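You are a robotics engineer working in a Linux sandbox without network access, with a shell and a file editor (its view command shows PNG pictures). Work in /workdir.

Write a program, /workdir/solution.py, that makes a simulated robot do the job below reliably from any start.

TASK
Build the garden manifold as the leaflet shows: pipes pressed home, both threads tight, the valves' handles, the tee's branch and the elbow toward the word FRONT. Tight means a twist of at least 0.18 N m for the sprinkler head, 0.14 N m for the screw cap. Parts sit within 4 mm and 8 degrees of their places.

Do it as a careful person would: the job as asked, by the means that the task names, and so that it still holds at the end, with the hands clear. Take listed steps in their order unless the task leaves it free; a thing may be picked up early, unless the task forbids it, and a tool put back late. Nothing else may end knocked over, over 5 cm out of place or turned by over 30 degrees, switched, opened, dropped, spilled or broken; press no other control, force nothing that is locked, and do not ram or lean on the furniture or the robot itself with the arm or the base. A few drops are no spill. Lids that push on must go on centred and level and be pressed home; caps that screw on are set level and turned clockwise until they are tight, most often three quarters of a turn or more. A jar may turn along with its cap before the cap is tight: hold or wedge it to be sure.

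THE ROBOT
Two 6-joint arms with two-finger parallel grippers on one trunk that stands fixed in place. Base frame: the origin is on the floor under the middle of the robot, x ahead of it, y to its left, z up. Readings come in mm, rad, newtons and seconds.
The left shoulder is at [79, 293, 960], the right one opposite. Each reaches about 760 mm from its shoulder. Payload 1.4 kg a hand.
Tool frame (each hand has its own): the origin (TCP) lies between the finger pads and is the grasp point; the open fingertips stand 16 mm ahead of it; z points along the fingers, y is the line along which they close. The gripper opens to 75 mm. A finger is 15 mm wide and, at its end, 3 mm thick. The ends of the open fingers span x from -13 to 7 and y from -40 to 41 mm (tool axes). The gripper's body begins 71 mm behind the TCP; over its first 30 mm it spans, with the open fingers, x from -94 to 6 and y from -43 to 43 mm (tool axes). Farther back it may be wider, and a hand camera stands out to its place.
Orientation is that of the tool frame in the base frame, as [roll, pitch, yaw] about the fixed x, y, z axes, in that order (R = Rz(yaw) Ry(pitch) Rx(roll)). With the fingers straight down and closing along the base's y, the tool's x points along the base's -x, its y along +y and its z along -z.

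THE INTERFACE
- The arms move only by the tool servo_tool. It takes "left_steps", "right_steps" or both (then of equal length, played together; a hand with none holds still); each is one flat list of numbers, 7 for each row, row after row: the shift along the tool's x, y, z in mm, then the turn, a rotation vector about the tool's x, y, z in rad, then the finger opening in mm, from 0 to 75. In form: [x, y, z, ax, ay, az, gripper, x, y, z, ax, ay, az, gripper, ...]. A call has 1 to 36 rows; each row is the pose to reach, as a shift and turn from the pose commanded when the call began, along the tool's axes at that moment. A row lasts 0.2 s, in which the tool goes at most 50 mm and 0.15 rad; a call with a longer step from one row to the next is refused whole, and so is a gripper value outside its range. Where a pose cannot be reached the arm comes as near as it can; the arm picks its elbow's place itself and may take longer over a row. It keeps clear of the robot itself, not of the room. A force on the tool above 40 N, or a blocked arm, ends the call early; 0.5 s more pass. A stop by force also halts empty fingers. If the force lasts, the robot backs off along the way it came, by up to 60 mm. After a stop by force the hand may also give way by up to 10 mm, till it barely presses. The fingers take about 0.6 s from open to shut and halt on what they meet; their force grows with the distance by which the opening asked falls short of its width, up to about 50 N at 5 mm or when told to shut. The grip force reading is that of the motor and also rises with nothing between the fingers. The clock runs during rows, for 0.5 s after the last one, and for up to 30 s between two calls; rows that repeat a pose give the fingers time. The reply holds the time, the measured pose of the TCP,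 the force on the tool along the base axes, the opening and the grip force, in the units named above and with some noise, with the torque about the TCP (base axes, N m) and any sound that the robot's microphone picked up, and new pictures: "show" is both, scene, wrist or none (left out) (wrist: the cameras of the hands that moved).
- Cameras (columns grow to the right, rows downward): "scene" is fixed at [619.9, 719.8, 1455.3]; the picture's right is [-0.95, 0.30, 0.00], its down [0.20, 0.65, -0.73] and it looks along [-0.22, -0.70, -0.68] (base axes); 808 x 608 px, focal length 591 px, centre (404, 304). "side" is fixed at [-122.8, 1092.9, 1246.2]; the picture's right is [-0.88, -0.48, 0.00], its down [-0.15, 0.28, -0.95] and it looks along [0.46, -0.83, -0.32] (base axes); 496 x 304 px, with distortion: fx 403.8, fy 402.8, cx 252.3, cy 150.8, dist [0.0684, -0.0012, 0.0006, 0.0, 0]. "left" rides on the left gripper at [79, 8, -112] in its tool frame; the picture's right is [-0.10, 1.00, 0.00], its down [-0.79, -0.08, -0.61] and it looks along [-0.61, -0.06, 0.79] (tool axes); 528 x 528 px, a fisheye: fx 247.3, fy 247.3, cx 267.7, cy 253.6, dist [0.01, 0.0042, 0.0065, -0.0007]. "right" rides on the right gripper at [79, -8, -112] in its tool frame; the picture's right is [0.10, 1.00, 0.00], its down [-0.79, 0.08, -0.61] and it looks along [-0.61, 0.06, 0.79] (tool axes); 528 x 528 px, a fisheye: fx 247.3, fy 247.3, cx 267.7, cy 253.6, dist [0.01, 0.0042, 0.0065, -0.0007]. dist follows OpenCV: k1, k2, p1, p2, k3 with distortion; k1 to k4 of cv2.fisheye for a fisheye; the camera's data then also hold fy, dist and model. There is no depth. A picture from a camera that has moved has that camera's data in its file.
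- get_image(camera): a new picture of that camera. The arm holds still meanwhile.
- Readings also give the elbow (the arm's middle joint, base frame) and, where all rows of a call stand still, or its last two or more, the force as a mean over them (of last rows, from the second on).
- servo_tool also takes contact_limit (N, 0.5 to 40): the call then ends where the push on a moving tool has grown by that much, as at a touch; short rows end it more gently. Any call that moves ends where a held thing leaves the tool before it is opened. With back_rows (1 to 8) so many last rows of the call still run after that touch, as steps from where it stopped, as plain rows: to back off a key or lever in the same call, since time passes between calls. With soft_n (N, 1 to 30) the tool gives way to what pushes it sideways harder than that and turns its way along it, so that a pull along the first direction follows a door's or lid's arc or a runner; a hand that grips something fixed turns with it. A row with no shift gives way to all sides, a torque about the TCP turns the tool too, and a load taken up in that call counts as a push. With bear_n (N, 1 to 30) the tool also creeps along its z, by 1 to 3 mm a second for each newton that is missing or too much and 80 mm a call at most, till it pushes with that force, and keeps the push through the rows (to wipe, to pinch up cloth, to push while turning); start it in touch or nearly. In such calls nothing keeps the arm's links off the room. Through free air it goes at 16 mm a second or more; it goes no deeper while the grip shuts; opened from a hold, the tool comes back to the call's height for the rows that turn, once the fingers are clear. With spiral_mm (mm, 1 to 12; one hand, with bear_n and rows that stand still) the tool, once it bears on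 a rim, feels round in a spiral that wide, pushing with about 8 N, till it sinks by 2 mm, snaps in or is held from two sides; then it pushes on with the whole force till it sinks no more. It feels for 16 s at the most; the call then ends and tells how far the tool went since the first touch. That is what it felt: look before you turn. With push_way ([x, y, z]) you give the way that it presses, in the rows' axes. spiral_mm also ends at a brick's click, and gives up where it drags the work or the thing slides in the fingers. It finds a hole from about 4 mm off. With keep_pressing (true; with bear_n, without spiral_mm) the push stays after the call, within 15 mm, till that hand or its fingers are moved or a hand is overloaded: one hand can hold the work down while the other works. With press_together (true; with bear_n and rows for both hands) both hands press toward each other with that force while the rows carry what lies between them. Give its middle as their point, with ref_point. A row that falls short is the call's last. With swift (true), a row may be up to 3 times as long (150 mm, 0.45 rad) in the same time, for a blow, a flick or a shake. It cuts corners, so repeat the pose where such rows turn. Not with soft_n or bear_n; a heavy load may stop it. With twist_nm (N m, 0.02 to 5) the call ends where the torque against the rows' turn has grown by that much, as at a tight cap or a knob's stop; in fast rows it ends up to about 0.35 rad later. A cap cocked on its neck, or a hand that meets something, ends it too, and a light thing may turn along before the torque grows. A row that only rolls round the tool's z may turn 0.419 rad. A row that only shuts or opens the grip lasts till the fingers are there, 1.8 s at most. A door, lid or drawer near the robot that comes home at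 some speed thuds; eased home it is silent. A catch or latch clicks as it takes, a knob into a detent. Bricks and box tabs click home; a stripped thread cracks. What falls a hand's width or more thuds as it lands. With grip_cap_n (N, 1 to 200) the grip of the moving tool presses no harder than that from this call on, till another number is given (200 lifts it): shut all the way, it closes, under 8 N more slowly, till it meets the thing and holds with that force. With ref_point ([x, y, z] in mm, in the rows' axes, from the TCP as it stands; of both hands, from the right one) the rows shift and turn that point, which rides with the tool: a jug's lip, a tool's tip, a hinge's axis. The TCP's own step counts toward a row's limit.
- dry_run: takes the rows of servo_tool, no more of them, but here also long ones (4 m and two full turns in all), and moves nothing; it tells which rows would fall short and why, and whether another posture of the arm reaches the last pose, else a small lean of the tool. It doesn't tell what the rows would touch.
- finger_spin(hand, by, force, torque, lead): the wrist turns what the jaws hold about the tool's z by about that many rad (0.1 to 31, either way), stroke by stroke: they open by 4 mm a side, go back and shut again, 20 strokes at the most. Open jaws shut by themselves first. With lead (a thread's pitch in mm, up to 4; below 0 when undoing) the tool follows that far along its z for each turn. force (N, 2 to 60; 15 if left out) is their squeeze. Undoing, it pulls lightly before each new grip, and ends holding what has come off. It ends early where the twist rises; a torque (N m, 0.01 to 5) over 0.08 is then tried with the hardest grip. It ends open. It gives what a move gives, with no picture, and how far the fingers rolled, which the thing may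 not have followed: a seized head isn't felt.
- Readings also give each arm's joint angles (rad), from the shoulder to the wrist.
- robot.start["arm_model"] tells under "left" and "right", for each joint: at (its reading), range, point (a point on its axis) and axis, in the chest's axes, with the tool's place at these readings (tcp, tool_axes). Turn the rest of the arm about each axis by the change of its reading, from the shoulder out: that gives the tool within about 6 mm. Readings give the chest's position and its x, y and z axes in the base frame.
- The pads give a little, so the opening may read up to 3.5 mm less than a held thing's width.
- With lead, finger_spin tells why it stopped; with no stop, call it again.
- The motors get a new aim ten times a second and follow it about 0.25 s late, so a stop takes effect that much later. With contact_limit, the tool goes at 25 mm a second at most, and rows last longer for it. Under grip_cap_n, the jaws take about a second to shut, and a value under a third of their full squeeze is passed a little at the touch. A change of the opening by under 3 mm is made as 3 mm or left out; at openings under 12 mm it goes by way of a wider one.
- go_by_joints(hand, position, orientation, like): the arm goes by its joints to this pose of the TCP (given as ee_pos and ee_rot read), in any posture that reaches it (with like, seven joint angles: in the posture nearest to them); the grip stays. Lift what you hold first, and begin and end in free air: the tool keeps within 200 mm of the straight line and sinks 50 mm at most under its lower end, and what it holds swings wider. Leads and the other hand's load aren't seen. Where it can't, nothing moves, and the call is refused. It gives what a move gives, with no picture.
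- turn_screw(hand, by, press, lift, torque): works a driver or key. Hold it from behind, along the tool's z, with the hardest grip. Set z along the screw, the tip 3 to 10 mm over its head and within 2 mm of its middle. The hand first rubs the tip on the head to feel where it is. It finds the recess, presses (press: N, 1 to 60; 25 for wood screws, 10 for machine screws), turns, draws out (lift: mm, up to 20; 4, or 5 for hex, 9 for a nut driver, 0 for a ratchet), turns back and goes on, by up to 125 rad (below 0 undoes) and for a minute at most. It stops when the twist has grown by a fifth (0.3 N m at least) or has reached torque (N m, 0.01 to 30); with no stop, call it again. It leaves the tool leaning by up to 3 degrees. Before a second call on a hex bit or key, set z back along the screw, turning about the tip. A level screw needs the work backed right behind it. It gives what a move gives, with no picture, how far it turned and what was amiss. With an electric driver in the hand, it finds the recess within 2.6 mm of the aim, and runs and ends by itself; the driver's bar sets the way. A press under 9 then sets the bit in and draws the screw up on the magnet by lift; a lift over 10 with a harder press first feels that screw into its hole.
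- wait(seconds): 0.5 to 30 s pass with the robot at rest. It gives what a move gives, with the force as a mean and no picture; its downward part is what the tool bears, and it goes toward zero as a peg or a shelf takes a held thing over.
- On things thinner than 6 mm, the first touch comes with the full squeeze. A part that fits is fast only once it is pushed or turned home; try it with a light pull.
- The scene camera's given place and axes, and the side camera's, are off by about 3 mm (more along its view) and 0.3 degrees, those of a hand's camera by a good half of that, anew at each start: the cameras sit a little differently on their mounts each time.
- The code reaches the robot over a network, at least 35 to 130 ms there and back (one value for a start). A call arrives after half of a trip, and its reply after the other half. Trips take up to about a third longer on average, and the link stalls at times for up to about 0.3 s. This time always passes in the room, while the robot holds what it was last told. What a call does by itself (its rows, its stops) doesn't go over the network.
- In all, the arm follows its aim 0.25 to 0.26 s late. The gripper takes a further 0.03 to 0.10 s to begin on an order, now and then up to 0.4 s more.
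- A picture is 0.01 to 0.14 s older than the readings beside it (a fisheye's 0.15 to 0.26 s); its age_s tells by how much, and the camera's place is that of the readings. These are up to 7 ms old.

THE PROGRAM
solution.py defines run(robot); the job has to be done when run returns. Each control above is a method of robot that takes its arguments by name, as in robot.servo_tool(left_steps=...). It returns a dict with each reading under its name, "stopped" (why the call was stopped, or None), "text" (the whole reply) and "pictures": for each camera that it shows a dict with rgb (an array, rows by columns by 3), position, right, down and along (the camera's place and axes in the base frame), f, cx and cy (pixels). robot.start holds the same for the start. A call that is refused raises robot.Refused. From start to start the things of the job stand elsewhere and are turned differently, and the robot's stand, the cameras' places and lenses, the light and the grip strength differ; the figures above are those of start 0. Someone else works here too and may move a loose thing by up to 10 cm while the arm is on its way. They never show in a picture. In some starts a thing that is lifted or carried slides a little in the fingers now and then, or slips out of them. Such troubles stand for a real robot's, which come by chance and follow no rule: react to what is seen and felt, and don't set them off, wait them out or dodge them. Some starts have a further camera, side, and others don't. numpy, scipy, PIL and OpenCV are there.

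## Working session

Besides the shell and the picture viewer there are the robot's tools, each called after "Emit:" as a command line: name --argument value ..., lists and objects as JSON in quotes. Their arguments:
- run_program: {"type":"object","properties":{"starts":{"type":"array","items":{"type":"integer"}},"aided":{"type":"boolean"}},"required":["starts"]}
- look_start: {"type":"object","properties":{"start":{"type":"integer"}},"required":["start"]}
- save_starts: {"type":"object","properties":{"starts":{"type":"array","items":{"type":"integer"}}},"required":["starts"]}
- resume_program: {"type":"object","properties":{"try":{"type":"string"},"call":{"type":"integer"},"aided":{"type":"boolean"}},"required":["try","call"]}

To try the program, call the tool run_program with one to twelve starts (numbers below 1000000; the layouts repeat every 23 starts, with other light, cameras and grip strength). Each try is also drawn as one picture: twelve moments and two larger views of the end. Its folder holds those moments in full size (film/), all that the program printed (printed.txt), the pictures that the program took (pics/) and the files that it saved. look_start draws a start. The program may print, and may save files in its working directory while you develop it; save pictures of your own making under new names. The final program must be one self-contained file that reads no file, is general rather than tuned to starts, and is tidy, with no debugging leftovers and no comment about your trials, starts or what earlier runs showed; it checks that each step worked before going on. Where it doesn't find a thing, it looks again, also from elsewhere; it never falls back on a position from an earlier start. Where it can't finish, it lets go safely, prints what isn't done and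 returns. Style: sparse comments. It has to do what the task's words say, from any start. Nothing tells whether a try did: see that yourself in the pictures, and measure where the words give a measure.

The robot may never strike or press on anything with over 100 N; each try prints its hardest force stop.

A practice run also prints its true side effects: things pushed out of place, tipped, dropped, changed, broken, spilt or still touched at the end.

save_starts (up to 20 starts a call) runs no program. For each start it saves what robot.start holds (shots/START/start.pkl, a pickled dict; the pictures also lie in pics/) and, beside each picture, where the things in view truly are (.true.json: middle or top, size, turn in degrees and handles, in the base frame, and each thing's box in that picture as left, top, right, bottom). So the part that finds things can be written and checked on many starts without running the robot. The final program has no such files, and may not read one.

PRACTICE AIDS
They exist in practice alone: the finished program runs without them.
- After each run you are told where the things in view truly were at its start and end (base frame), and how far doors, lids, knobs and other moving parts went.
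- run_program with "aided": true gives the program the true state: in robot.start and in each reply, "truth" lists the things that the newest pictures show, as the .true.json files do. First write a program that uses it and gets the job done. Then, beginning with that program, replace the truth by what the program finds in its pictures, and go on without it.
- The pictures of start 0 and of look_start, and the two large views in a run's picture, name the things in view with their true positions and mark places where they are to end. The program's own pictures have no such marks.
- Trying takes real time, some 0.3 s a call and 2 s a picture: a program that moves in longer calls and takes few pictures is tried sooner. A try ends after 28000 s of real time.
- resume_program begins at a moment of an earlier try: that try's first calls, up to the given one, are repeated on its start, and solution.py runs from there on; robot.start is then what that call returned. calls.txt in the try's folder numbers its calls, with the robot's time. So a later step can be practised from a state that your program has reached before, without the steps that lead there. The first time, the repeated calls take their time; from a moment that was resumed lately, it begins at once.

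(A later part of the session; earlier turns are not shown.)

```bash
cd /workdir; cat src/h_arm.py src/p_hands.py
```

```text
# ---------------------------------------------------------------- an arm

FLEX = 1 / 450
GIVE = 1 / np.array([80.0, 80, 80, 11, 11, 11]) + FLEX
BACKLASH = np.array([0.155, 0.03, 0.015, 0.005, 0.058, 0.03]) * DEG
DRIFT = spread(0.35, 0.09)
OPEN, EXCESS_WEIGHT = 75.0, 1.2
# the upper arm, the forearm, the wrist and the camera, each in the frame of its link
LIMBS = {1: Shape(lathe([(100, UPPER_ARM + 20, 45, 45, ROBOT)])),
         2: Shape(lathe([(0, FOREARM, 45, 45, ROBOT)], axis=unit((-60, 0, 245)))),
         3: Shape(lathe([(-100, 40, 42, 42, ROBOT)]) + lathe([(0, 102, 36, 36, ROBOT)], (0, 0, -70), (1, 0, 0))),
         6: Shape(box((-8, 105), (-26, 26), (-142, -90), ROBOT))}


def read_pose(reply, hand):
    return pose(reply[hand + '_ee_pos'], Rotation.from_euler('xyz', reply[hand + '_ee_rot']).as_matrix())


class Arm:
    """Takes and gives true poses; its errors are part of the world's state."""

    def __init__(self, robot, world, hand):
        self.robot, self.world, self.hand = robot, world, hand
        self.q = solve_joints(hand, read_pose(robot.start, hand))[0]
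        self.command, self.lash = self.q.copy(), np.zeros(6)
        self.gap, self.opening = robot.start[hand + '_finger_gap'], OPEN
        self.mount = inverse(read_pose(robot.start, hand)) @ View(robot.start['pictures'][hand]).T
        self.palette = self.view = self.stopped = self.leant = self.width = None
        self.force = self.torque = np.zeros(3)
        self.unsure, self.sounds, self.support = np.ones(6), '', {}
        # the joints' zero errors are taken to cancel at the tool where it points down
        down = solve_joints(hand, pose([380, 250 * SIDES[hand], 880]) @ FINGERS_DOWN)[0]
        tie = np.vstack([np.eye(6), -jacobian(hand, down)[:3]])
        zero = np.array([0.4, 0.7, 0.4, 3, 2.5, 3]) * DEG
        slots = world.extend(tie @ [0, 0.5 * DEG, 0, 0, 0, 0], tie * zero ** 2 @ tie.T + np.diag([0] * 6 + [16] * 3))
        self.zero, self.base = slots[:6], slots[6:]
        self.sag = world.extend(np.array([0, 1.5, 1, 1.7, 2.4, 0]) * DEG, np.diag(np.array([0, 1, 1, 0.5, 0.5, 0]) * DEG) ** 2)
        self.drift = world.extend(np.zeros(6), DRIFT)
        self.seat = world.extend(np.zeros(6), spread((1.3, 1.3, 2.3), 0.18))
        self.T = self.true_pose(self.q, self.lash)
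        world.arms[hand] = self

    def levers(self, q):
        """The hand's lever about each joint, in metres."""
        frames = links(self.hand, q)
        mass = (frames[6] @ [-44, 0, -90, 1])[..., :3]
        return np.stack([dot(frame[..., :3, k], np.cross(mass - frame[..., :3, 3], -UP))
                         for frame, k in zip(frames, JOINT_AXES)], -1) / 1000

    def errors(self, q, lash):
        return self.world.x[self.zero] + self.world.x[self.sag] * self.levers(q) - BACKLASH * lash

    def true_pose(self, q, lash):
        x = self.world.x
        return nudged(shifted(links(self.hand, q + self.errors(q, lash))[6], x[self.base]), x[self.drift])

    def joints(self, T):
        """Readings at which the tool truly is at T, and the margin to the arm's limits."""
        x = self.world.x
        undone = pose(T[..., :3, 3] - x[self.base] - x[self.drift[:3]],
                      Rotation.from_rotvec(-x[self.drift[3:]]).as_matrix() @ T[..., :3, :3])
        q, margin = solve_joints(self.hand, undone)
        q = q - self.errors(q - x[self.zero], 0)
        inside = np.minimum(np.minimum(q - JOINT_LOW, JOINT_HIGH - q).min(-1), q[..., 2] - FOREARM_BEND - 0.2)
        return q, np.minimum(margin + 0.03, inside)

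    def camera(self, T=None):
        step = self.world.x[self.seat]
        return (self.T if T is None else T) @ self.mount @ nudged(np.eye(4), step)

    def sensitivity(self, camera=False):
        S, A = np.zeros((6, len(self.world.x))), about(self.T[:3, 3])
        J = A @ jacobian(self.hand, self.q + self.world.x[self.zero])
        S[:, self.zero], S[:, self.sag], S[:3, self.base], S[:, self.drift] = J, J * self.levers(self.q), np.eye(3), A
        if camera:
            T = self.camera()
            S[:, self.seat] = about(T[:3, 3]) @ both_axes(T)
        return S

    def hand_body(self, own):
        return Body('hand', gripper(round(self.gap), own), self.T, self)

    def bulk(self, q, gap):
        """The arm as an obstacle to the other one."""
        frames = links(self.hand, q)[:6] + [self.true_pose(q, 0)]
        return [Body('arm', shape, frames[k]) for k, shape in [*LIMBS.items(), (6, gripper(round(gap)))]]

    def note(self, reply, passed=()):
        """Takes in the readings after a call that led through the joint angles passed."""
        q, world = solve_joints(self.hand, read_pose(reply, self.hand))[0], self.world
        path = np.diff(np.vstack([self.q, *passed, q]), axis=0)
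        for step in path:
            self.lash = np.clip(self.lash + step / (0.1 * DEG), -1, 1)
        kept = np.exp(-(np.abs(path).sum(0) @ [500, 500, 400, 200, 150, 100]) / 80)
        world.x[self.drift] *= kept
        world.P[self.drift] *= kept
        world.P[:, self.drift] *= kept
        world.P[np.ix_(self.drift, self.drift)] += (1 - kept ** 2) * DRIFT
        self.q, self.gap = q, reply[self.hand + '_finger_gap']
        self.force = np.array(reply[self.hand + '_wrist_force'])
        self.torque = np.array(reply[self.hand + '_wrist_torque'])
        world.refresh()

    def take_in(self, picture):
        view = View(picture)
        view.T = self.camera()
        view.palette = self.palette = self.palette or Palette(table_white(view))
        return view

    def friction(self, q):
        """How far each joint trails its command while it moves."""
        band = np.array([0.24, 0.06, 0.40, 0.32, 0.31, 0.31])
        band[1] += 1.6 * abs(self.levers(q)[1])
        return band * DEG

    def lead(self, q, force):
        """How far the command has to lead each joint for the tool to push with this force."""
        return GIVE * (jacobian(self.hand, q)[:3].T @ force) / 1000

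    def flex(self, force):
        """How far the readings sink under a downward push while the tool stays."""
        return force * FLEX * norm(jacobian(self.hand, self.q)[2]) ** 2 / 1000

    def steps(self, commands, openings):
        steps = inverse(links(self.hand, self.command)[6]) @ links(self.hand, commands)[6]
        rows = np.c_[steps[:, :3, 3], Rotation.from_matrix(steps[:, :3, :3]).as_rotvec(), openings]
        return {self.hand + '_steps': np.round(rows, 5).ravel().tolist()}

    def within_reach(self, path):
        """How many of these joint angles the robot would let the arm reach, one after the other."""
        reply = self.robot.dry_run(**self.steps(path + self.command - self.q, [self.opening] * len(path)))
        short = re.search(self.hand + r' hand would fall short: row (\d+)', reply['text'])
        return int(short[1]) - 1 if short else len(path)

    def send(self, commands, passed=(), opening=None, look=False):
        """Plays rows of commanded joint angles, with any new opening from halfway on; returns whether it got through."""
        opening, rows = self.opening if opening is None else opening, [self.command]
        for command in commands:
            step = offset(*links(self.hand, np.array([command, rows[-1]]))[6])
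            rows += list(np.linspace(rows[-1], command, int(max(norm(step[:3]) / 44, norm(step[3:]) / 0.13)) + 2)[1:])
        half, rows = (len(rows) - 1) // 2, np.array(rows[1:] + rows[-1:] * (2 if look else 0))
        letting_go = self.opening == 0 < opening
        for chunk in np.array_split(np.arange(len(rows)), len(rows) // 34 + 1):
            openings = np.where(chunk < half, self.opening, opening)
            reply = self.robot.servo_tool(**self.steps(rows[chunk], openings),
                                          **({'show': 'wrist'} if look and chunk[-1] == len(rows) - 1 else {}))
            self.command, self.opening = rows[chunk[-1]], float(openings[-1])
            self.stopped, self.leant = reply['stopped'], 'leant on' in reply['text']
            self.sounds += ' ' + str(reply.get('heard', ''))
            through = not self.stopped and all(float(mm) <= 2 for mm in re.findall(r'short by ([\d.]+) mm', reply['text']))
            if not through:
                break
        self.note(reply, passed if through else ())
        if letting_go or not through:
            self.command, self.unsure = self.q + EXCESS_WEIGHT * GIVE * self.levers(self.q), np.ones(6)
        if look and through:
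            self.view = self.take_in(reply['pictures'][self.hand])
            self.support = self.world.observe(self, self.view)
        elif look and self.stopped:
            self.look()
        return through

    def strained(self):
        return norm(self.force) > 11 or norm(self.torque) > 0.45 or self.leant

    def slipped(self):
        return self.gap < max(self.width - 6, self.width / 2)

    def look(self):
        stopped = self.stopped
        self.hold(rows=1, look=True)
        self.stopped = stopped

    def rows(self, path, pace, force=np.zeros(3)):
        """Commands along a path of joint angles, ahead of it by the joints' friction and by a push."""
        rows, start = [], self.q
        way = np.clip((self.command - self.q - self.lead(self.q, force)) / self.friction(self.q), -1, 1)
        for end in path:
            step = offset(*links(self.hand, np.array([end, start]))[6])
            count = int(max(norm(step[:3]) / pace, max(norm(step[3:]), np.abs(end - start).max()) / 0.1)) + 1
            ahead = np.sign(end - start)
            way = ahead + (way - ahead) * np.exp(-np.abs(end - start) / (0.1 * DEG))
            rows += list(np.linspace(start, end, count + 1)[1:] + self.friction(end) * way + self.lead(end, force))
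            start = end
        return np.array(rows), way

    def follow(self, path, pace=30.0, **options):
        """Moves through free air along a path of joint angles."""
        before, (rows, way) = self.q, self.rows(path, pace)
        if not self.send(np.vstack([rows, rows[-1]]), path[:-1], **options):
            if not self.stopped:
                raise NoWay('the %s arm has fallen short' % self.hand)
            return False
        # the true command is not reported, so it is inferred from where the joints come to rest
        if norm(self.force) < 5:
            band = self.friction(self.q)
            moved = (np.abs(way) > 0.9) & ((self.q - before) * way > 0.15 * DEG)
            error = self.q + band * np.where(moved, way, np.clip((self.command - self.q) / band, -1.2, 1.2)) - self.command
            self.command = self.command + error * np.maximum(self.unsure, 0.3)
            self.unsure = np.where(moved, self.unsure / (1 + self.unsure), self.unsure)
        return True

    def line(self, *poses):
        """Joint angles along straight lines through the poses."""
        points, start = [], self.T
        for T in poses:
            step = offset(T, start)
            count = int(max(norm(step[:3]) / 12, norm(step[3:]) / 0.09)) + 1
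            points += [nudged(start, step * k / count) for k in range(1, count + 1)]
            start = T
        q, margins = self.joints(np.array(points))
        if margins.min() < min(-0.12, margins[0] - 0.02):
            raise NoWay('out of reach of the %s arm' % self.hand)
        return q

    def go(self, *poses, **options):
        return self.follow(self.line(*poses), **options)

    def touch(self, *poses, force=0.0, pull=0.0, pace=3.0):
        """Moves slowly where the hand may meet something, pressing down with the force and pulling aside."""
        path = self.line(*poses)
        rows = self.rows(path, pace, pull - force * UP)[0]
        return self.send(np.vstack([rows, rows[-1]]), path[:-1])

    def relax(self):
        """Takes back any push, so that the hand does not spring when it lets go."""
        self.touch(self.T)
        for _ in range(3):
            if norm(self.force) > 6:
                self.command, self.unsure = self.q + self.lead(self.q, -0.6 * self.force), np.ones(6)
                self.touch(self.T)

    def pulse(self, q, force, stay=3):
        """Presses down for a moment from the joint angles q."""
        top, rest = (q + self.lead(q, -push * UP) for push in (force, 2))
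        count = max(4, int(norm(offset(*links(self.hand, np.array([top, q]))[6])[:3]) / 32) + 1)
        return self.send(np.vstack([np.linspace(self.command, top, count + 1)[1:], [top] * stay,
                                    np.linspace(top, rest, count + 1)[1:]]))

    def hold(self, opening=None, rows=2, **options):
        return self.send(np.array([self.command] * rows), opening=opening, **options)


# ---------------------------------------------------------------- taking, carrying and setting down

# a thing that is expected counts as seen from a sureness of SURE on, any other from PLAIN on
SURE, PLAIN = 0.1, 0.18
SLIDE = spread((0.7, 0.3, 0.7), (0.7, 2, 0.7))


class Hands(Cell):
    """Moves one part at a time, watching it with the hands' cameras."""

    def sureness(self, body, *views):
        return sureness(body, views, self.world.bodies)

    def move(self, arm, *poses, **options):
        if not arm.go(*poses, **options) or arm.strained():
            raise Trouble('the %s hand has met something' % arm.hand)

    def close_in(self, arm, aim, tolerance):
        """Goes to a pose that is worked out anew after each look."""
        for attempt in range(3):
            if norm(offset(arm.T, aim())[:3]) > tolerance + 0.3 * attempt:
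                self.move(arm, aim(), pace=12, look=True)

    def in_hand(self, arm, part, covariance):
        """A covariance about the TCP as one of the held part."""
        A = about(-apply(inverse(arm.T), part.T[:3, 3]))
        return A @ covariance @ A.T

    def reach_for(self, arm, part, grip, opening):
        """Brings the open fingers round the part."""
        self.trying = [(arm, part.T @ grip)]
        self.travel(arm, part.T @ grip @ pose([0, 0, -BACK]), opening, look=True)
        if missing(part, [arm.view], self.world.bodies):
            if not part.holder:
                self.disown(part)
            raise Trouble('the %s is not where it was' % part.name)
        self.just_found = []
        self.move(arm, part.T @ grip @ pose([0, 0, -12]), pace=12, look=True)
        self.close_in(arm, lambda: part.T @ grip, 1.2)

    def pinch(self, arm, part, width):
        arm.hold(0, rows=1)
        arm.hold()
        if not -2.1 < arm.gap - width < 2.5:
            self.let_go(arm, width + PLAY)
            if not part.holder:
                self.mislay(part)
            raise Trouble('the fingers missed the ' + part.name)
        arm.width = arm.gap

    def grasp(self, arm, part, grip, width):
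        """Shuts the fingers on the part, which centres it between them."""
        miss = offset(inverse(arm.T) @ part.T @ grip, np.eye(4))
        self.pinch(arm, part, width)
        part.T = arm.T @ nudged(np.eye(4), miss * [1, 0, 1, 0, 1, 0]) @ inverse(grip)
        self.world.put(part, part.T, self.in_hand(arm, part, spread((1, 0.7, 1), (1.5, 2, 1.5))), arm)

    def grab(self, part, station, side, k, g):
        arm, width, grip = self.arms[side], station.grips.widths[g], station.grips.tools[g]
        self.world.put(part, station.poses[k], about_middle(part, AT_REST), part.holder)
        if part.name == 'washer':
            # it is so thin that its height is felt, by the fingertips on the top below it
            self.reach_for(arm, part, shifted(grip, 4 * UP), width + PLAY)
            arm.touch(shifted(part.T @ grip, -2 * UP), force=3)
            arm.relax()
            part.T = shifted(part.T, (arm.T - part.T @ grip)[2, 3] * UP)
            arm.touch(shifted(arm.T, -UP), force=2)
        else:
            self.reach_for(arm, part, grip, width + station.play[side, k, g])
        self.grasp(arm, part, grip, width)

    def take(self, part, station, side, k, g):
        self.grab(part, station, side, k, g)
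        arm = part.holder
        arm.go(shifted(arm.T, LIFT * UP), pace=10)
        self.watch(arm)
        if part.name == 'washer' and self.sureness(part, arm.view) < SURE / 2:
            self.mislay(part)
            raise Trouble('the washer has not come along')

    def mislay(self, part):
        self.last_seen[part] = part.centre
        self.ghosts += [part] * isinstance(part.holder, Body)
        self.world.forget(part)

    def disown(self, part):
        """Gives a part up; if it has only just been found, that was some other thing."""
        self.decoys += [copy(part)] * (part in self.just_found)
        self.mislay(part)

    def watch(self, arm):
        """Makes sure how the part sits between the fingers, where it may have slid; returns whether it is seen."""
        part = self.held(arm)
        sinking = np.r_[arm.T[2, :3], 0, 0, 0]
        self.world.doubt(part, self.in_hand(arm, part, SLIDE + 2 * np.outer(sinking, sinking)))
        expected = inverse(arm.T) @ part.T
        arm.look()
        if arm.slipped():
            self.mislay(part)
            raise Trouble('the %s has slipped from the fingers' % part.name)
        views = self.second_look(arm)
        score, body = self.likeliest(arm, part, expected, views)
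        if score > max(1.3 * self.sureness(part, *views) + 0.06 / len(views) ** 2, SURE) and apart(body, part) > 3:
            self.world.put(part, body.T, self.in_hand(arm, body, 2 * SLIDE), arm)
            arm.look()
            views = self.second_look(arm)
        return not missing(part, views, self.world.bodies)

    def likeliest(self, arm, part, expected, views):
        """The best of all the ways in which the part could be between the fingers, with its score."""
        angles = np.radians(np.arange(-90, 91, 6))
        poses = arm.T @ turn(1, angles) @ expected
        shifts = np.array([(x, 0, z) for x in range(-24, 25, 2) for z in range(-24, 25, 2)]) @ arm.T[:3, :3].T
        scores = sum(templates_of(part.name).scores(Clues(view, []), poses, np.array([shifts] * len(poses))) for view in views)
        scores = scores * (1 - 0.3 * np.abs(angles)[:, None]) * (1 - 0.003 * norm(shifts))
        others, pads = [body for body in self.world.bodies if body is not part], carried(arm.T, finger_balls(arm.gap) - [0, 0, 4, 0])
        options = [(-np.inf, part)]
        for k in np.argsort(-scores.max(1))[:4]:
            shift = shifts[scores[k].argmax()]
            body = Body(part.name, part.shape, shifted(poses[k], shift))
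            refine(body, views, others, spread(1.5, 3))
            if abs(clearance(pads, [body])) < 2.5 and all(overlap(body, other) < 0.05 for other in others):
                options.append((sureness(body, views, others) - 0.1 * abs(angles[k]) - 0.003 * norm(shift), body))
        return max(options, key=lambda option: option[0])

    def let_go(self, arm, opening, back=BACK):
        """Opens the fingers and draws them back."""
        if norm(arm.force) > 6:
            arm.relax()
        arm.hold(min(opening, OPEN), rows=1)
        if back:
            ends = shifted(arm.T @ pose(-np.outer((1, 0.7, 0.4, 0), back * UP)), 3 * UP)
            try:
                arm.go(ends[np.argmax(arm.joints(ends)[1] > 0.03)], pace=12, look=True)
            except NoWay:
                arm.look()

    def set_down(self, part, station, side, k, g):
        arm = self.arms[side]

        def aim(height):
            return shifted(station.poses[k], height * UP) @ inverse(part.T) @ arm.T

        self.trying = [(arm, aim(0))]
        self.travel(arm, aim(LIFT))
        self.watch(arm)
        arm.go(aim(6), pace=12, look=True)
        arm.touch(aim(-3))
        self.world.put(part, station.poses[k], about_middle(part, AT_REST))
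        self.let_go(arm, arm.gap + station.play[side, k, g])

    def put_away(self, arm):
        """Sets what the hand has on a free spot, and looks for it there anew."""
        part, side = self.held(arm), self.arms.index(arm)
        stations = resting_stations(self, Grips(part))
        while part.holder:
            station = min(stations, key=lambda station: station.best[side, -1] + station.extra, default=None)
            if station is None or np.isinf(station.best[side, -1]):
                self.lay_down(arm)
            elif station.check(*station.choose(side, -1)):
                self.set_down(part, station, *station.choose(side, -1))
        self.mislay(part)
        before = part.T
        if not self.search([part], around(part.centre, 60)) and part.name == 'elbow' and part.T[:3, 0] @ before[:3, 0] < -0.8:
            self.swap_ends(part)

    def swap_ends(self, elbow):
        """The elbow's two ends look alike, but only one of them takes a pipe."""
        swap = pose([0, -40, 40], [[-1, 0, 0], [0, 0, 1], [0, 1, 0]])
        self.world.put(elbow, elbow.T @ swap, spread(1, 1.5), elbow.holder)

    def lay_down(self, arm):
        """Lets go of the part as low over the table as the grip allows, however it comes to lie."""
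        part, obstacles, options = self.held(arm), self.in_way_of(arm), []
        local, load = inverse(arm.T) @ part.T, self.load(arm, arm.gap + PLAY)
        for spot, swing, tilt in product(self.spots, (-0.5, 0, 0.5), np.arange(-0.3, 1.4, 0.15)):
            T = leaning(bearing(arm, spot) + swing, tilt)
            T = shifted(T, spot - apply(T @ local, part.shape.centre))
            T = shifted(T, (1 + TABLE_Z - (carried(T, load) @ [0, 0, 1, -1]).min()) * UP)
            q, margin = arm.joints(np.array([T, shifted(T, LIFT * UP), T @ pose([0, 0, -BACK])]))
            body = Body(part.name, part.shape, T @ local)
            if margin.min() > 0.08 and clearance(carried(T, load), obstacles, -np.inf) > 15 and room(arm, q, load, obstacles)[1:].min() > 10:
                options.append((body.centre[2] + 10 * np.exp((self.table[0, 0] + 45 - spot[0]) / 30), T))
        if not options:
            raise Trouble('no way to set down the ' + part.name)
        T = min(options, key=lambda option: option[0])[1]
        self.travel(arm, shifted(T, LIFT * UP))
        arm.go(shifted(T, 6 * UP), pace=12)
        arm.touch(shifted(T, -2 * UP))
        self.mislay(part)
        self.let_go(arm, arm.gap + PLAY)
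```

```bash
cd /workdir; cat src/n_routes.py src/o_joints.py src/j_grips.py src/i_clear.py src/l_paths.py
```

```text
# ---------------------------------------------------------------- routes of a part from hand to hand

BACK, LIFT, HOVER, HOP = 32.0, 30.0, 20.0, 1.5
SPINS = turn(2, np.radians(EVERY_SPIN))
NOTCH = 7.5 * DEG
NOTCHES = turn(2, np.arange(48) * NOTCH)
TIPS = np.vstack([balls([FINGER[0][0], FINGER[0][1], FINGER[1][2]]), PALM, CAMERA])
ROOTS = finger_balls(0)[:, 2] < -25


class Grips:
    """The grips to choose from; the last may be one that a hand has already."""

    def __init__(self, part):
        kind, self.part = kind_of(part.name), part
        self.tools, self.widths, self.costs = kind.grips, kind.widths, kind.costs
        self.slack = np.full(len(self.costs), 1.5 * (part.name == 'washer'))
        if isinstance(part.holder, Arm):
            self.tools = np.vstack([self.tools, [inverse(part.T) @ part.holder.T]])
            self.widths, self.costs = np.r_[self.widths, part.holder.gap + 1], np.r_[self.costs, np.inf]
            self.slack = np.r_[self.slack, self.slack[0] + 1]


class Station:
    """A place for a part, with the cost of holding it there by each arm, in each pose, with each grip."""

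    def __init__(self, cell, grips, poses, lift=LIFT, work=0.0, extra=0.0, tilts=(0, 81)):
        self.cell, self.grips, self.poses, self.lift, self.work, self.extra = cell, grips, poses, lift, work, extra
        self.cost = np.full((2, len(poses), len(grips.tools)), np.inf, np.float32)
        self.play = np.zeros(self.cost.shape, np.int8)
        up = np.swapaxes(poses[:, 2] @ grips.tools, 0, 1)
        lowest = (up[..., :3] @ TIPS[:, :3].T - TIPS[:, 3]).min(-1) + up[..., 3]
        tilt = np.arccos(np.clip(-up[..., 2], -1, 1))
        fair = (lowest > TABLE_Z - 2) & (np.abs(up[..., 1]) < 0.75) & (tilt < tilts[1] * DEG)
        tools, costs, tilt = self.tool(*np.nonzero(fair)), np.broadcast_to(grips.costs, fair.shape)[fair], tilt[fair] - tilts[0] * DEG
        edge_on = 2.5 * np.maximum(tilt - 0.45, 0) ** 2 * (grips.part.name == 'washer')
        for cost, arm in zip(self.cost, cell.arms):
            q, margins = arm.joints(np.array([tools, tools @ pose([0, 0, -BACK]), shifted(tools, lift * UP)]))
            margin, reach = margins.min(0) + 0.04 * np.isinf(costs), norm(tools[:, :2, 3] - shoulder(arm.hand)[:2])
            cost[fair] = np.where(margin > 0.06, 0.04 / np.maximum(margin, 0.06) + 0.1 * q[0, :, 4] ** 2 + 0.04 * q[0, :, 5] ** 2
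                                  + (0.3 + 0.5 * work) * tilt ** 2 + 0.5 * tools[:, 2, 1] ** 2
                                  + (0.2 + 0.8 * work) * (reach / 600) ** 4 + edge_on, np.inf)
            for T in (T for failed, T in cell.failed if failed is arm):
                cost[fair] += np.exp(-(norm(tools[:, :3, 3] - T[:3, 3]) / 25) ** 2 - ((tools - T)[:, :3, :3] ** 2).sum((1, 2)) / 0.2)
        self.best = self.cost.min(1)

    def tool(self, k, grip):
        return self.poses[k] @ self.grips.tools[grip]

    def charge(self, cost):
        self.cost += cost
        self.best = self.cost.min(1)

    def check(self, side, k, grip):
        """Adds the cost of tight room to one choice; returns whether that had been done before."""
        if self.play[side, k, grip]:
            return True
        arm, tool, width = self.cell.arms[side], self.tool(k, grip), self.grips.widths[grip]
        obstacles = self.cell.obstacles(self.grips.part)
        backed = tool @ pose(np.outer([0, -0.2, -0.5, -1], BACK * UP))
        raised = shifted(tool, np.outer([0.5, 1], self.lift * UP))
        q = arm.joints(np.vstack([backed, raised]))[0]
        body = room(arm, q, np.array(PALM + WRIST + CAMERA), obstacles).min() - 3
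        shut, wide = (clearance(carried(shifted(tool, -UP), finger_balls(width + play)), obstacles) for play in (0, PLAY))
        lifted = clearance(carried(raised, finger_balls(width)), obstacles).min() + 2
        options = [(np.inf, PLAY)]
        for play, cost in ((PLAY, 0.0), (PLAY / 2, 0.4)):
            fingers = carried(backed, finger_balls(width + play))
            tips, roots = (clearance(fingers[:, chosen], obstacles).min() for chosen in (~ROOTS, ROOTS))
            tips, roots = min(tips, lifted) + 1.5 * self.grips.slack[grip], min(roots, body) + 1.5 * self.grips.slack[grip]
            if min(tips, roots) > 0.5 and shut > min(wide - 0.5, 0.5):
                options.append((cost + 0.8 * np.exp(-tips / 3) + 1.2 * np.exp(-roots / 5), play))
        cost, self.play[side, k, grip] = min(options)
        self.cost[side, k, grip] += cost
        self.best[side, grip] = self.cost[side, :, grip].min()
        return False

    def checked(self):
        for choice in zip(*np.nonzero(np.isfinite(self.cost))):
            self.check(*choice)
        return self.cost + self.grips.costs

    def choose(self, side, grip):
        return side, self.cost[side, :, grip].argmin(), grip


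def cheapest(stations):
    """The least cost of holding a part in one and the same way at all these stations, and that way."""
    while True:
        costs = sum(station.cost for station in stations) + stations[0].grips.costs
        choice = np.unravel_index(costs.argmin(), costs.shape)
        if np.isinf(costs[choice]) or all([station.check(*choice) for station in stations]):
            return costs[choice], choice


def widest_sweep(costs):
    """The worth of the best clockwise run through neighbouring poses, and its arm, first pose, grip and steps."""
    gain = np.where(np.isinf(costs), -np.inf, np.exp(-0.4 * costs))
    sums = np.cumsum([np.roll(gain, steps, 1) for steps in range(21)], 0)[2:]
    steps, side, k, grip = np.unravel_index(sums.argmax(), sums.shape)
    return sums.max(), (side, k, grip, steps + 2)


def steadied_sweep(turns, holds):
    """The same where one arm has to hold the part below meanwhile, and that arm's choice."""
    free, holding, options = turns.checked(), holds.checked(), [(-np.inf, None, None)]
    hand = hand_balls(turns.grips.widths.max() + PLAY)
    for side, k, grip in zip(*np.nonzero(np.isfinite(holding))):
        holder, arm, fair = holds.cell.arms[side], holds.cell.arms[1 - side], np.isfinite(free[1 - side])
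        if fair.any():
            bulk = holder.bulk(holder.joints(holds.tool(k, grip))[0], holds.grips.widths[grip])
            q, costs = arm.joints(turns.tool(*np.nonzero(fair)))[0], np.full(free.shape, np.inf)
            gaps = np.minimum(room(arm, q, hand, bulk[-1:]), room(arm, q, hand, bulk[:-1]) - 7 - 2 * min(len(holds.cell.failed), 5))
            costs[1 - side][fair] = free[1 - side][fair] + np.where(gaps > 3, np.exp(-np.abs(gaps) / 6), np.inf)
            worth, sweep = widest_sweep(costs)
            options.append((worth * np.exp(-0.3 * holding[side, k, grip]), sweep, (side, k, grip)))
    return max(options, key=lambda option: option[0])


def start_station(cell, grips):
    kind = kind_of(grips.part.name)
    return Station(cell, grips, kind.squared(grips.part.T) @ kind.alike)


def resting_stations(cell, grips):
    """Stations on the free spots of the table."""
    name, stations = grips.part.name, []
    kind, ways, obstacles = kind_of(name), RESTS[name][0], cell.obstacles(grips.part)
    for spot, (way, T) in product(cell.spots, zip(ways, resting(name, ways))):
        steady = way == STANDING or HOLDS[name][0] == 1
        yaws = np.arange(0, 360 / (HOLDS[name][0] if way == STANDING else 1 + (name in REVERSIBLE)), 30)
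        poses = shifted(turn(2, yaws * DEG) @ T, spot)
        gaps = clearance(carried(poses, kind.skin), obstacles, -np.inf)
        for U in poses[(gaps > 20) & (apply(poses, kind.skin[:, :3])[..., 0].min(1) > cell.table[0, 0] + 22)]:
            stations.append(Station(cell, grips, U @ kind.alike, extra=HOP + 0.8 * (not steady)))
    return stations


def plan(cell, part, goal):
    """The cheapest route to the goal: its cost, and for each station on it the arm, the pose and the grip."""
    grips, holder = Grips(part), part.holder
    if part.name == 'washer':
        end, level = (Station(cell, grips, goal.over_mouth(1, 0, lean), HOVER, 0.3) for lean in (HOOK, RELEASE))
        end.charge(level.cost / 2)
    else:
        end = Station(cell, grips, goal.seat() @ SPINS, goal.depth + HOVER, 1.0)
    if HOLDS[part.name][0] == 1:
        end.charge(np.array([0.7 * (spin > 0) + 0.5 * abs(wrap(spin * DEG)) for spin in EVERY_SPIN])[:, None])
    start = None if holder else start_station(cell, grips)
    rests = None
    for _ in range(4000):
        togo, via = end.best, np.full(end.best.shape, -1)
        if rests:
            there = np.array([rest.best for rest in rests])
            for _ in range(3):
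                onward = (there + grips.costs + togo).min((1, 2)) + [rest.extra for rest in rests]
                through = there + onward[:, None, None]
                via, togo = np.where(through.min(0) < togo, through.argmin(0), via), np.minimum(through.min(0), togo)
        route, station = [], start
        choice = (cell.arms.index(holder), len(grips.costs) - 1) if holder else None
        cost = togo[choice] if holder else (start.best + grips.costs + togo).min()
        if rests is None and cost > HOP + 1.2:
            rests = resting_stations(cell, grips)
            continue
        while station is not end and np.isfinite(cost):
            if station:
                choice = np.unravel_index((station.best + grips.costs + togo).argmin(), togo.shape)
                route.append((station, station.choose(*choice)))
            station = end if via[choice] < 0 else rests[via[choice]]
            route.append((station, station.choose(*choice)))
        if all([station.check(*choice) for station, choice in route]):
            return cost, route
    return np.inf, []


# ---------------------------------------------------------------- the leaflet

# the parts in the order of fitting, each with its outlet, counted from the brass end
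LEAFLET = [('screw cap', 4), ('long pipe', 0), ('long pipe', 3), ('short pipe', 1), ('short pipe', 2),
           ('adaptor', 0), ('blue valve', 1), ('red valve', 2), ('tee', 3), ('washer', 0), ('sprinkler head', 0),
           ('stub pipe', 1), ('stub pipe', 2), ('stub pipe', 3), ('hose tail', 1), ('elbow', 2), ('stop end', 3)]
# how far a part goes past the mouth of what takes it
DEPTHS = {'screw cap': 11.8, 'washer': 13.7, 'sprinkler head': 10.7}
HOOK, RELEASE = 20 * DEG, 9 * DEG


class Goal:
    """Where a part belongs: on the header's outlet or on the part of the goal below it."""

    def __init__(self, header, name, outlet, below):
        self.header, self.name, self.below, self.depth = header, name, below, DEPTHS.get(name, 22.3)
        self.mouth = ((0, 0, 2 * SHAPES[below.name].half[2]) if below
                      else (OUTLETS[outlet], 0, 93.1 if outlet == 4 else SOCKET_TOP))
        self.outlet, self.part, self.troubles = outlet, None, 0
        self.done = self.snapped = False

    @property
    def parent(self):
        return self.below.part if self.below else self.header

    def seat(self):
        return pose(apply(self.parent.T, self.mouth), self.header.T[:3, :3]) @ pose(-self.depth * UP)

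    def over_mouth(self, height, beyond, lean):
        """The washer's poses over the mouth, its free side lowered and shifted away from the fingers."""
        return self.seat() @ SPINS @ pose([0, 9.4 - beyond, self.depth + height]) @ turn(0, lean) @ pose([0, -9.4, 0])

    def miss(self, part):
        """The place of the part's foot from the mouth."""
        return part.T[:3, 3] - apply(self.parent.T, self.mouth)

    def home(self):
        """Pipes snap home; fittings only slide onto them."""
        return self.snapped if self.name in PIPES else self.miss(self.part)[2] < 2.5 - self.depth

    def spin(self, part):
        x, y, _ = self.header.T[:3, :3].T @ part.T[:3, 0]
        return np.arctan2(y, x)

    def askew(self, part):
        """How far a part that has a front is turned from FRONT."""
        return self.spin(part) * (HOLDS[part.name][0] == 1)

    def on_axis(self, part, height=None):
        """The part's pose straight on the mouth, with its foot at this height or else where it is."""
        height = self.miss(part)[2] if height is None else height
        return shifted(self.seat() @ turn(2, self.spin(part)), (height + self.depth) * UP)


# ---------------------------------------------------------------- ways to hold and to rest each part

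ROUND, PLAY = 24, 16.0
EVERY_SPIN = tuple(range(0, 360, 15))
STRAYS = pose(np.array([(x, 0, z) for x in (-2.0, 2.0) for z in (-2.0, 2.5)]))


def zone(height, width, cost=0.0, spins=(0,), depths=(0, 7), y=0.0):
    return pose([0, y, height]), width, cost, spins, [(0, 0, depth) for depth in depths]


def pipe_zones(*heights):
    return [zone(height, 2 * PIPE, 0.004 * height, depths=(0, 7.5)) for height in heights]


VALVE_ZONES = [zone(70.5, 2 * FITTING, 0.1, EVERY_SPIN, (3, 7)), zone(42, 37, 0.2, (90, 270), (5,))]
# each part's number of turns that look alike, and where the pads may take it
HOLDS = {
    'long pipe': (ROUND, pipe_zones(50, 68, 85, 100)),
    'short pipe': (ROUND, pipe_zones(44, 54, 66)),
    'stub pipe': (ROUND, pipe_zones(42, 50)),
    'blue valve': (1, VALVE_ZONES),
    'red valve': (1, VALVE_ZONES),
    'tee': (1, [zone(42, 2 * FITTING, 0, (90, 270), (0,)), zone(66, 2 * FITTING, 0.15, EVERY_SPIN, (3,)),
                zone(66, 2 * FITTING, 0.4, (0, 180), (8,)), zone(12, 2 * FITTING, 0.6, (0, 180), (8,))]),
    'elbow': (1, [zone(24, 2 * FITTING, 0, (90, 270)), zone(13, 2 * FITTING, 0.3, (0, 180), (4, 7)),
                  zone(28, 53.2, 0.6, (0, 180), (0, 4), -13.2)]),
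    'adaptor': (6, [zone(28, 31, 0, (90,)), zone(11, 2 * FITTING, 0.5, (0, 15, 30, 45), (7,)),
                    zone(41, 19.4, 0.8, (0, 15, 30, 45), (10,))]),
    'hose tail': (ROUND, [zone(16, 2 * FITTING), zone(43, 14.2, 0.8, depths=(10,))]),
    'sprinkler head': (ROUND, [zone(10, 31.8, depths=(6, 9)), zone(14, 31.8, 0.3, depths=(6, 9))]),
    'screw cap': (ROUND, [zone(10, 31.2, depths=(6, 9)), zone(5, 31.2, 0.8, depths=(9,))]),
    'stop end': (ROUND, [zone(15, 2 * FITTING, depths=(2, 7)), zone(8, 2 * FITTING, 0.8, depths=(7,))]),
    'washer': (ROUND, []),
}


REVERSIBLE = ('long pipe', 'short pipe', 'stub pipe', 'washer')
# how a part may come to lie (lean, and turn about its axis): steady ways, in which it may be set down, and others
STANDING, LYING, UPSIDE_DOWN = (0, 0), (90, 0), (180, 0)
VALVE_RESTS = [STANDING, (93, 15), (93, 165)], [UPSIDE_DOWN, (90, -90)]
RESTS = {
    'long pipe': ([STANDING, LYING], []),
    'short pipe': ([STANDING, LYING], []),
    'stub pipe': ([STANDING, LYING], []),
    'blue valve': VALVE_RESTS,
    'red valve': VALVE_RESTS,
    'tee': ([STANDING, LYING, (90, 180)], [UPSIDE_DOWN]),
    'elbow': ([LYING, (90, 180)], [STANDING, (15, 90)]),
    'adaptor': ([STANDING, (85, 0)], [(112, 0), UPSIDE_DOWN]),
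    'hose tail': ([STANDING, LYING], [(104, 0), UPSIDE_DOWN]),
    'sprinkler head': ([STANDING, (101, 0)], [(25, 0), (163, 0)]),
    'screw cap': ([STANDING, LYING], [(28, 0), (152, 0), UPSIDE_DOWN]),
    'stop end': ([STANDING, LYING], [(25, 0), UPSIDE_DOWN]),
    'washer': ([STANDING], []),
}


def resting(name, ways):
    """The part's poses on a level top at height 0, with its middle over the origin."""
    shape, poses = SHAPES[name], []
    for lean, spin in ways:
        T = turn(1, lean * DEG) @ turn(2, spin * DEG)
        poses.append(shifted(T, -np.r_[apply(T, shape.centre)[:2], apply(T, shape.points)[:, 2].min()]))
    return np.array(poses)


def wall_grips():
    """One finger goes into the washer's hole, down to its underside; taken across, the washer would squash."""
    tilts = np.arange(0, 61, 7.5) * DEG
    tips = pose(np.outer(np.interp(tilts, (0, 0.5, 0.8), (0.4, 4.5, 6.4)), (1, 0, 0)) + 15 * UP)
    grips = np.vstack([leaning(spin, tilts) @ inverse(tips) for spin in (0, np.pi)])
    return shifted(grips, [0, 12.3, 0] - apply(grips, FINGER[0][:4])[..., 2:].min(1) * UP)


class Kind:
    """All grips that suit a part, as tool poses in its frame."""

    def __init__(self, name):
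        self.shape, (order, zones) = SHAPES[name], HOLDS[name]
        self.round, self.alike = order == ROUND, turn(2, np.arange(order) * 2 * np.pi / order)
        if name in REVERSIBLE:
            self.alike = np.vstack([self.alike, self.alike @ pose(2 * self.shape.centre[2] * UP) @ turn(1, np.pi)])
        self.skin = balls(self.shape.skin(7))
        itself, tilts = [Body(name, self.shape, np.eye(4))], np.arange(-150, 151, 7.5) * DEG
        grips = list(wall_grips()) if name == 'washer' else []
        widths, costs = [4.3] * len(grips), [0.0] * len(grips)
        for frame, width, cost, spins, touches in zones:
            for spin, touch in product(spins, touches):
                G = frame @ leaning(spin * DEG, tilts) @ inverse(pose(touch))
                shut = clearance(carried(G, hand_balls(width + 3)), itself, -np.inf)
                wide = clearance(carried(G @ pose([0, 0, -12]), hand_balls(width + PLAY)), itself, -np.inf)
                palm = clearance(carried(G, np.array(PALM + CAMERA)), itself, -np.inf)
                # a finger that is a little off must not shut on a wider stretch of the part
                astray = clearance(carried(G[:, None] @ STRAYS, finger_balls(width)), itself, -np.inf).min(1)
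                good = (shut > 1) & (wide > 2) & (palm > 5)
                grips += list(G[good])
                widths += [width] * good.sum()
                costs += list(cost + 0.02 * touch[2] - 0.4 * np.clip(astray[good] + 0.3, -2.5, 0))
        self.grips, self.widths, self.costs = np.array(grips), np.array(widths), np.array(costs)

    def squared(self, T):
        """T with a round part turned about its axis so that its y axis lies level."""
        across = np.cross(UP, T[:3, 2])
        if not self.round or norm(across) < 0.15:
            return T
        return pose(T[:3, 3], np.column_stack([np.cross(unit(across), T[:3, 2]), unit(across), T[:3, 2]]))


kind_of = lru_cache(None)(Kind)


# ---------------------------------------------------------------- keeping clear of things

FAR = 25.0
FINGER_SKIN = np.vstack([skin[(skin[:, 2] > low) & (skin[:, 2] <= high)] for spacing, low, high in ((6, -15, 20), (9, -62, -15))
                         for skin in [Shape(sum((block(piece, ROBOT) for piece in FINGER), [])).skin(spacing)]])
PALM = [(x, y, -84, 17) for x in (-80, -56, -32, -8) for y in (-36, -12, 12, 36)]
WRIST = [(-44, 0, z, 36) for z in (-115, -145, -175)]
UPPER_ARM_BALLS = [(0, 0, UPPER_ARM * s, 45) for s in (0.75, 1)]
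FOREARM_BALLS = [(-60 * s, 0, 245 * s, 45) for s in (0.25, 0.5, 0.75, 1)]
MOTOR = [(25, 0, -45, 35), (58, 0, -70, 37), (84, 0, -70, 37)]
CAMERA = [(79, 0, -116, 26), (50, 0, -120, 22), (20, 0, -120, 22)]


def balls(points, radius=0.0):
    return np.c_[points, np.full(len(points), radius)]


def finger_balls(gap):
    finger = FINGER_SKIN + [0, gap / 2, 0]
    return balls(np.vstack([finger, finger * [1, -1, 1]]))


def hand_balls(gap):
    return np.vstack([finger_balls(gap), PALM, WRIST, CAMERA])


def carried(T, local):
    """Balls (x, y, z, radius) given in a frame, at each pose of that frame."""
    points = apply(T, local[:, :3])
    return np.concatenate([points, np.broadcast_to(local[:, 3:], points.shape[:-1] + (1,))], -1)


def arm_balls(hand, q):
    frames = links(hand, q)[1:4]
    return np.concatenate([carried(T, np.array(local)) for T, local in zip(frames, (UPPER_ARM_BALLS, FOREARM_BALLS, MOTOR))], -2)


def clearance(sets, bodies, floor=TABLE_Z):
    """For each set of balls, the least distance to the bodies and the table, up to FAR."""
    points, radii = sets[..., :3].reshape(-1, 3), sets[..., 3].ravel()
    gaps = np.minimum(points[:, 2] - radii - floor, FAR)
    low, high = points.min(0, initial=np.inf), points.max(0, initial=-np.inf)
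    for body in bodies:
        centre, half = body.centre, np.abs(body.T[:3, :3]) @ body.shape.half + FAR
        if (centre + half + 45 > low).all() and (centre - half - 45 < high).all():
            near = np.flatnonzero(points[:, 2] - radii < centre[2] + half[2])
            near = near[(np.abs(points[near] - centre) < half + radii[near, None]).all(1)]
            distance = body.shape.distances(apply(inverse(body.T), points[near])).min(1) - radii[near]
            gaps[near] = np.minimum(gaps[near], distance)
    return gaps.reshape(sets.shape[:-1]).min(-1, initial=FAR)


def surroundings(left, right):
    """Room kept for what stands behind and beside the two boards, and for the robot's trunk."""
    x, left, right = (left[0] + right[0]) / 2, left[1], right[1]
    behind = block([(x + dx, y, TABLE_Z + z) for dx, z in ((140, 0), (230, 260), (400, 260), (400, 0))
                    for y in (right + 130, left - 110)], UNKNOWN)
    beside = block([(x + dx, right - dy, TABLE_Z + z) for dy, z in ((192, 0), (230, 75), (400, 75), (400, 0))
                    for dx in (-60, 200)], UNKNOWN)
    zones = [behind, beside, box((x + 100, x + 400), (left + 125, left + 400), (TABLE_Z, TABLE_Z + 350), UNKNOWN),
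             box((-100, 125), (-400, 400), (0, 1020), UNKNOWN), box((-100, 80), (-70, 70), (0, 1500), UNKNOWN)]
    return [Body('surroundings', Shape(zone), np.eye(4)) for zone in zones]


# ---------------------------------------------------------------- ways through the room

LEVERS = np.array([500, 500, 420, 240, 170, 90])


def bearing(arm, point):
    x, y, _ = point - shoulder(arm.hand)
    return np.arctan2(y, x)


def room(arm, q, local, obstacles):
    """Clearance of the arm and of the balls on the tool at these joint angles."""
    return np.minimum(clearance(carried(arm.true_pose(q, 0), local), obstacles),
                      clearance(arm_balls(arm.hand, q), obstacles))


def path_to(arm, goal, local, obstacles, edge):
    """A short clear path of joint angles to the goal; given the table's edge, it keeps low and beyond that."""
    nodes = [arm.q, goal] + [q - [0, lift, 0, 0, 0, 0] for q in (arm.q, goal) for lift in (0.1, 0.25)]
    for T in arm.true_pose(np.array(nodes), 0):
        heading = bearing(arm, T[:3, 3])
        outward = turn(2, heading)[:3, 0]
        stops = [shifted(T @ pose([0, 0, -back]), rise * UP) for back in (0, 45) for rise in (5, 50, 100, 160, 230)]
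        stops += [pose(shoulder(arm.hand) + 400 * outward + rise * UP) @ leaning(heading, 0.6) for rise in (0, 70, 140)]
        for stop in stops:
            q, margin = arm.joints(shifted(stop, -np.arange(0, 200, 20)[:, None] * outward))
            nodes += list(q[margin > 0.04][:1])
    for wanted in (16, 7, 3):
        path = shortest_path(arm, np.array(nodes), local, obstacles, edge, wanted)
        if path is not None:
            return path
        for end in nodes[:2]:
            strays = end + np.random.default_rng(wanted).normal(size=(80, 6)) * 6 * wanted ** 0.7 / LEVERS
            strays = strays[arm.joints(arm.true_pose(strays, 0))[1] > 0.04]
            nodes += list(strays[np.argsort(-room(arm, strays, local, obstacles), kind='stable')[:12]])
    raise NoWay('no clear way for the %s arm' % arm.hand)


def shortest_path(arm, nodes, local, obstacles, edge, wanted):
    """From the first node to the second; near its ends the path may be as tight as they are."""
    stops, spare = arm.true_pose(nodes, 0)[:, :3, 3], room(arm, nodes, local, obstacles)
    lengths, tried = norm((nodes[:, None] - nodes) * LEVERS), set()
    falls = (stops[:, 0] < edge) + ((stops[:, 2] - TABLE_Z) / 250) ** 2 if edge else np.zeros(len(nodes))
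    costs = (lengths + 30) * (1 + falls[:, None] + falls)
    blocked = spare < min(wanted, spare[:2].min() - 1.5)
    costs[blocked] = costs[:, blocked] = np.inf
    while len(tried) < 1600:
        total, before = dijkstra(costs, indices=1, return_predecessors=True)
        if np.isinf(total[0]):
            return None
        route = [0]
        while route[-1] != 1:
            route.append(before[route[-1]])
        untried = [(i, j) for i, j in zip(route, route[1:]) if (i, j) not in tried]
        if not untried:
            return nodes[route[1:]]
        for i, j in untried:
            q = np.linspace(nodes[i], nodes[j], int(lengths[i, j] / 14) + 3)[1:]
            beyond = np.maximum(norm(arm.true_pose(q, 0)[:, None, :3, 3] - stops[:2]) - 75, 0)
            gaps = room(arm, q, local, obstacles)
            clear = (gaps >= np.minimum((spare[:2] - 1.5 + 0.2 * beyond).min(1), wanted)).all()
            risk = 2 * np.mean(np.exp(-np.maximum(gaps, -10) / 5))
            costs[i, j] = costs[j, i] = costs[i, j] * (1 + risk) if clear else np.inf
            tried |= {(i, j), (j, i)}
```

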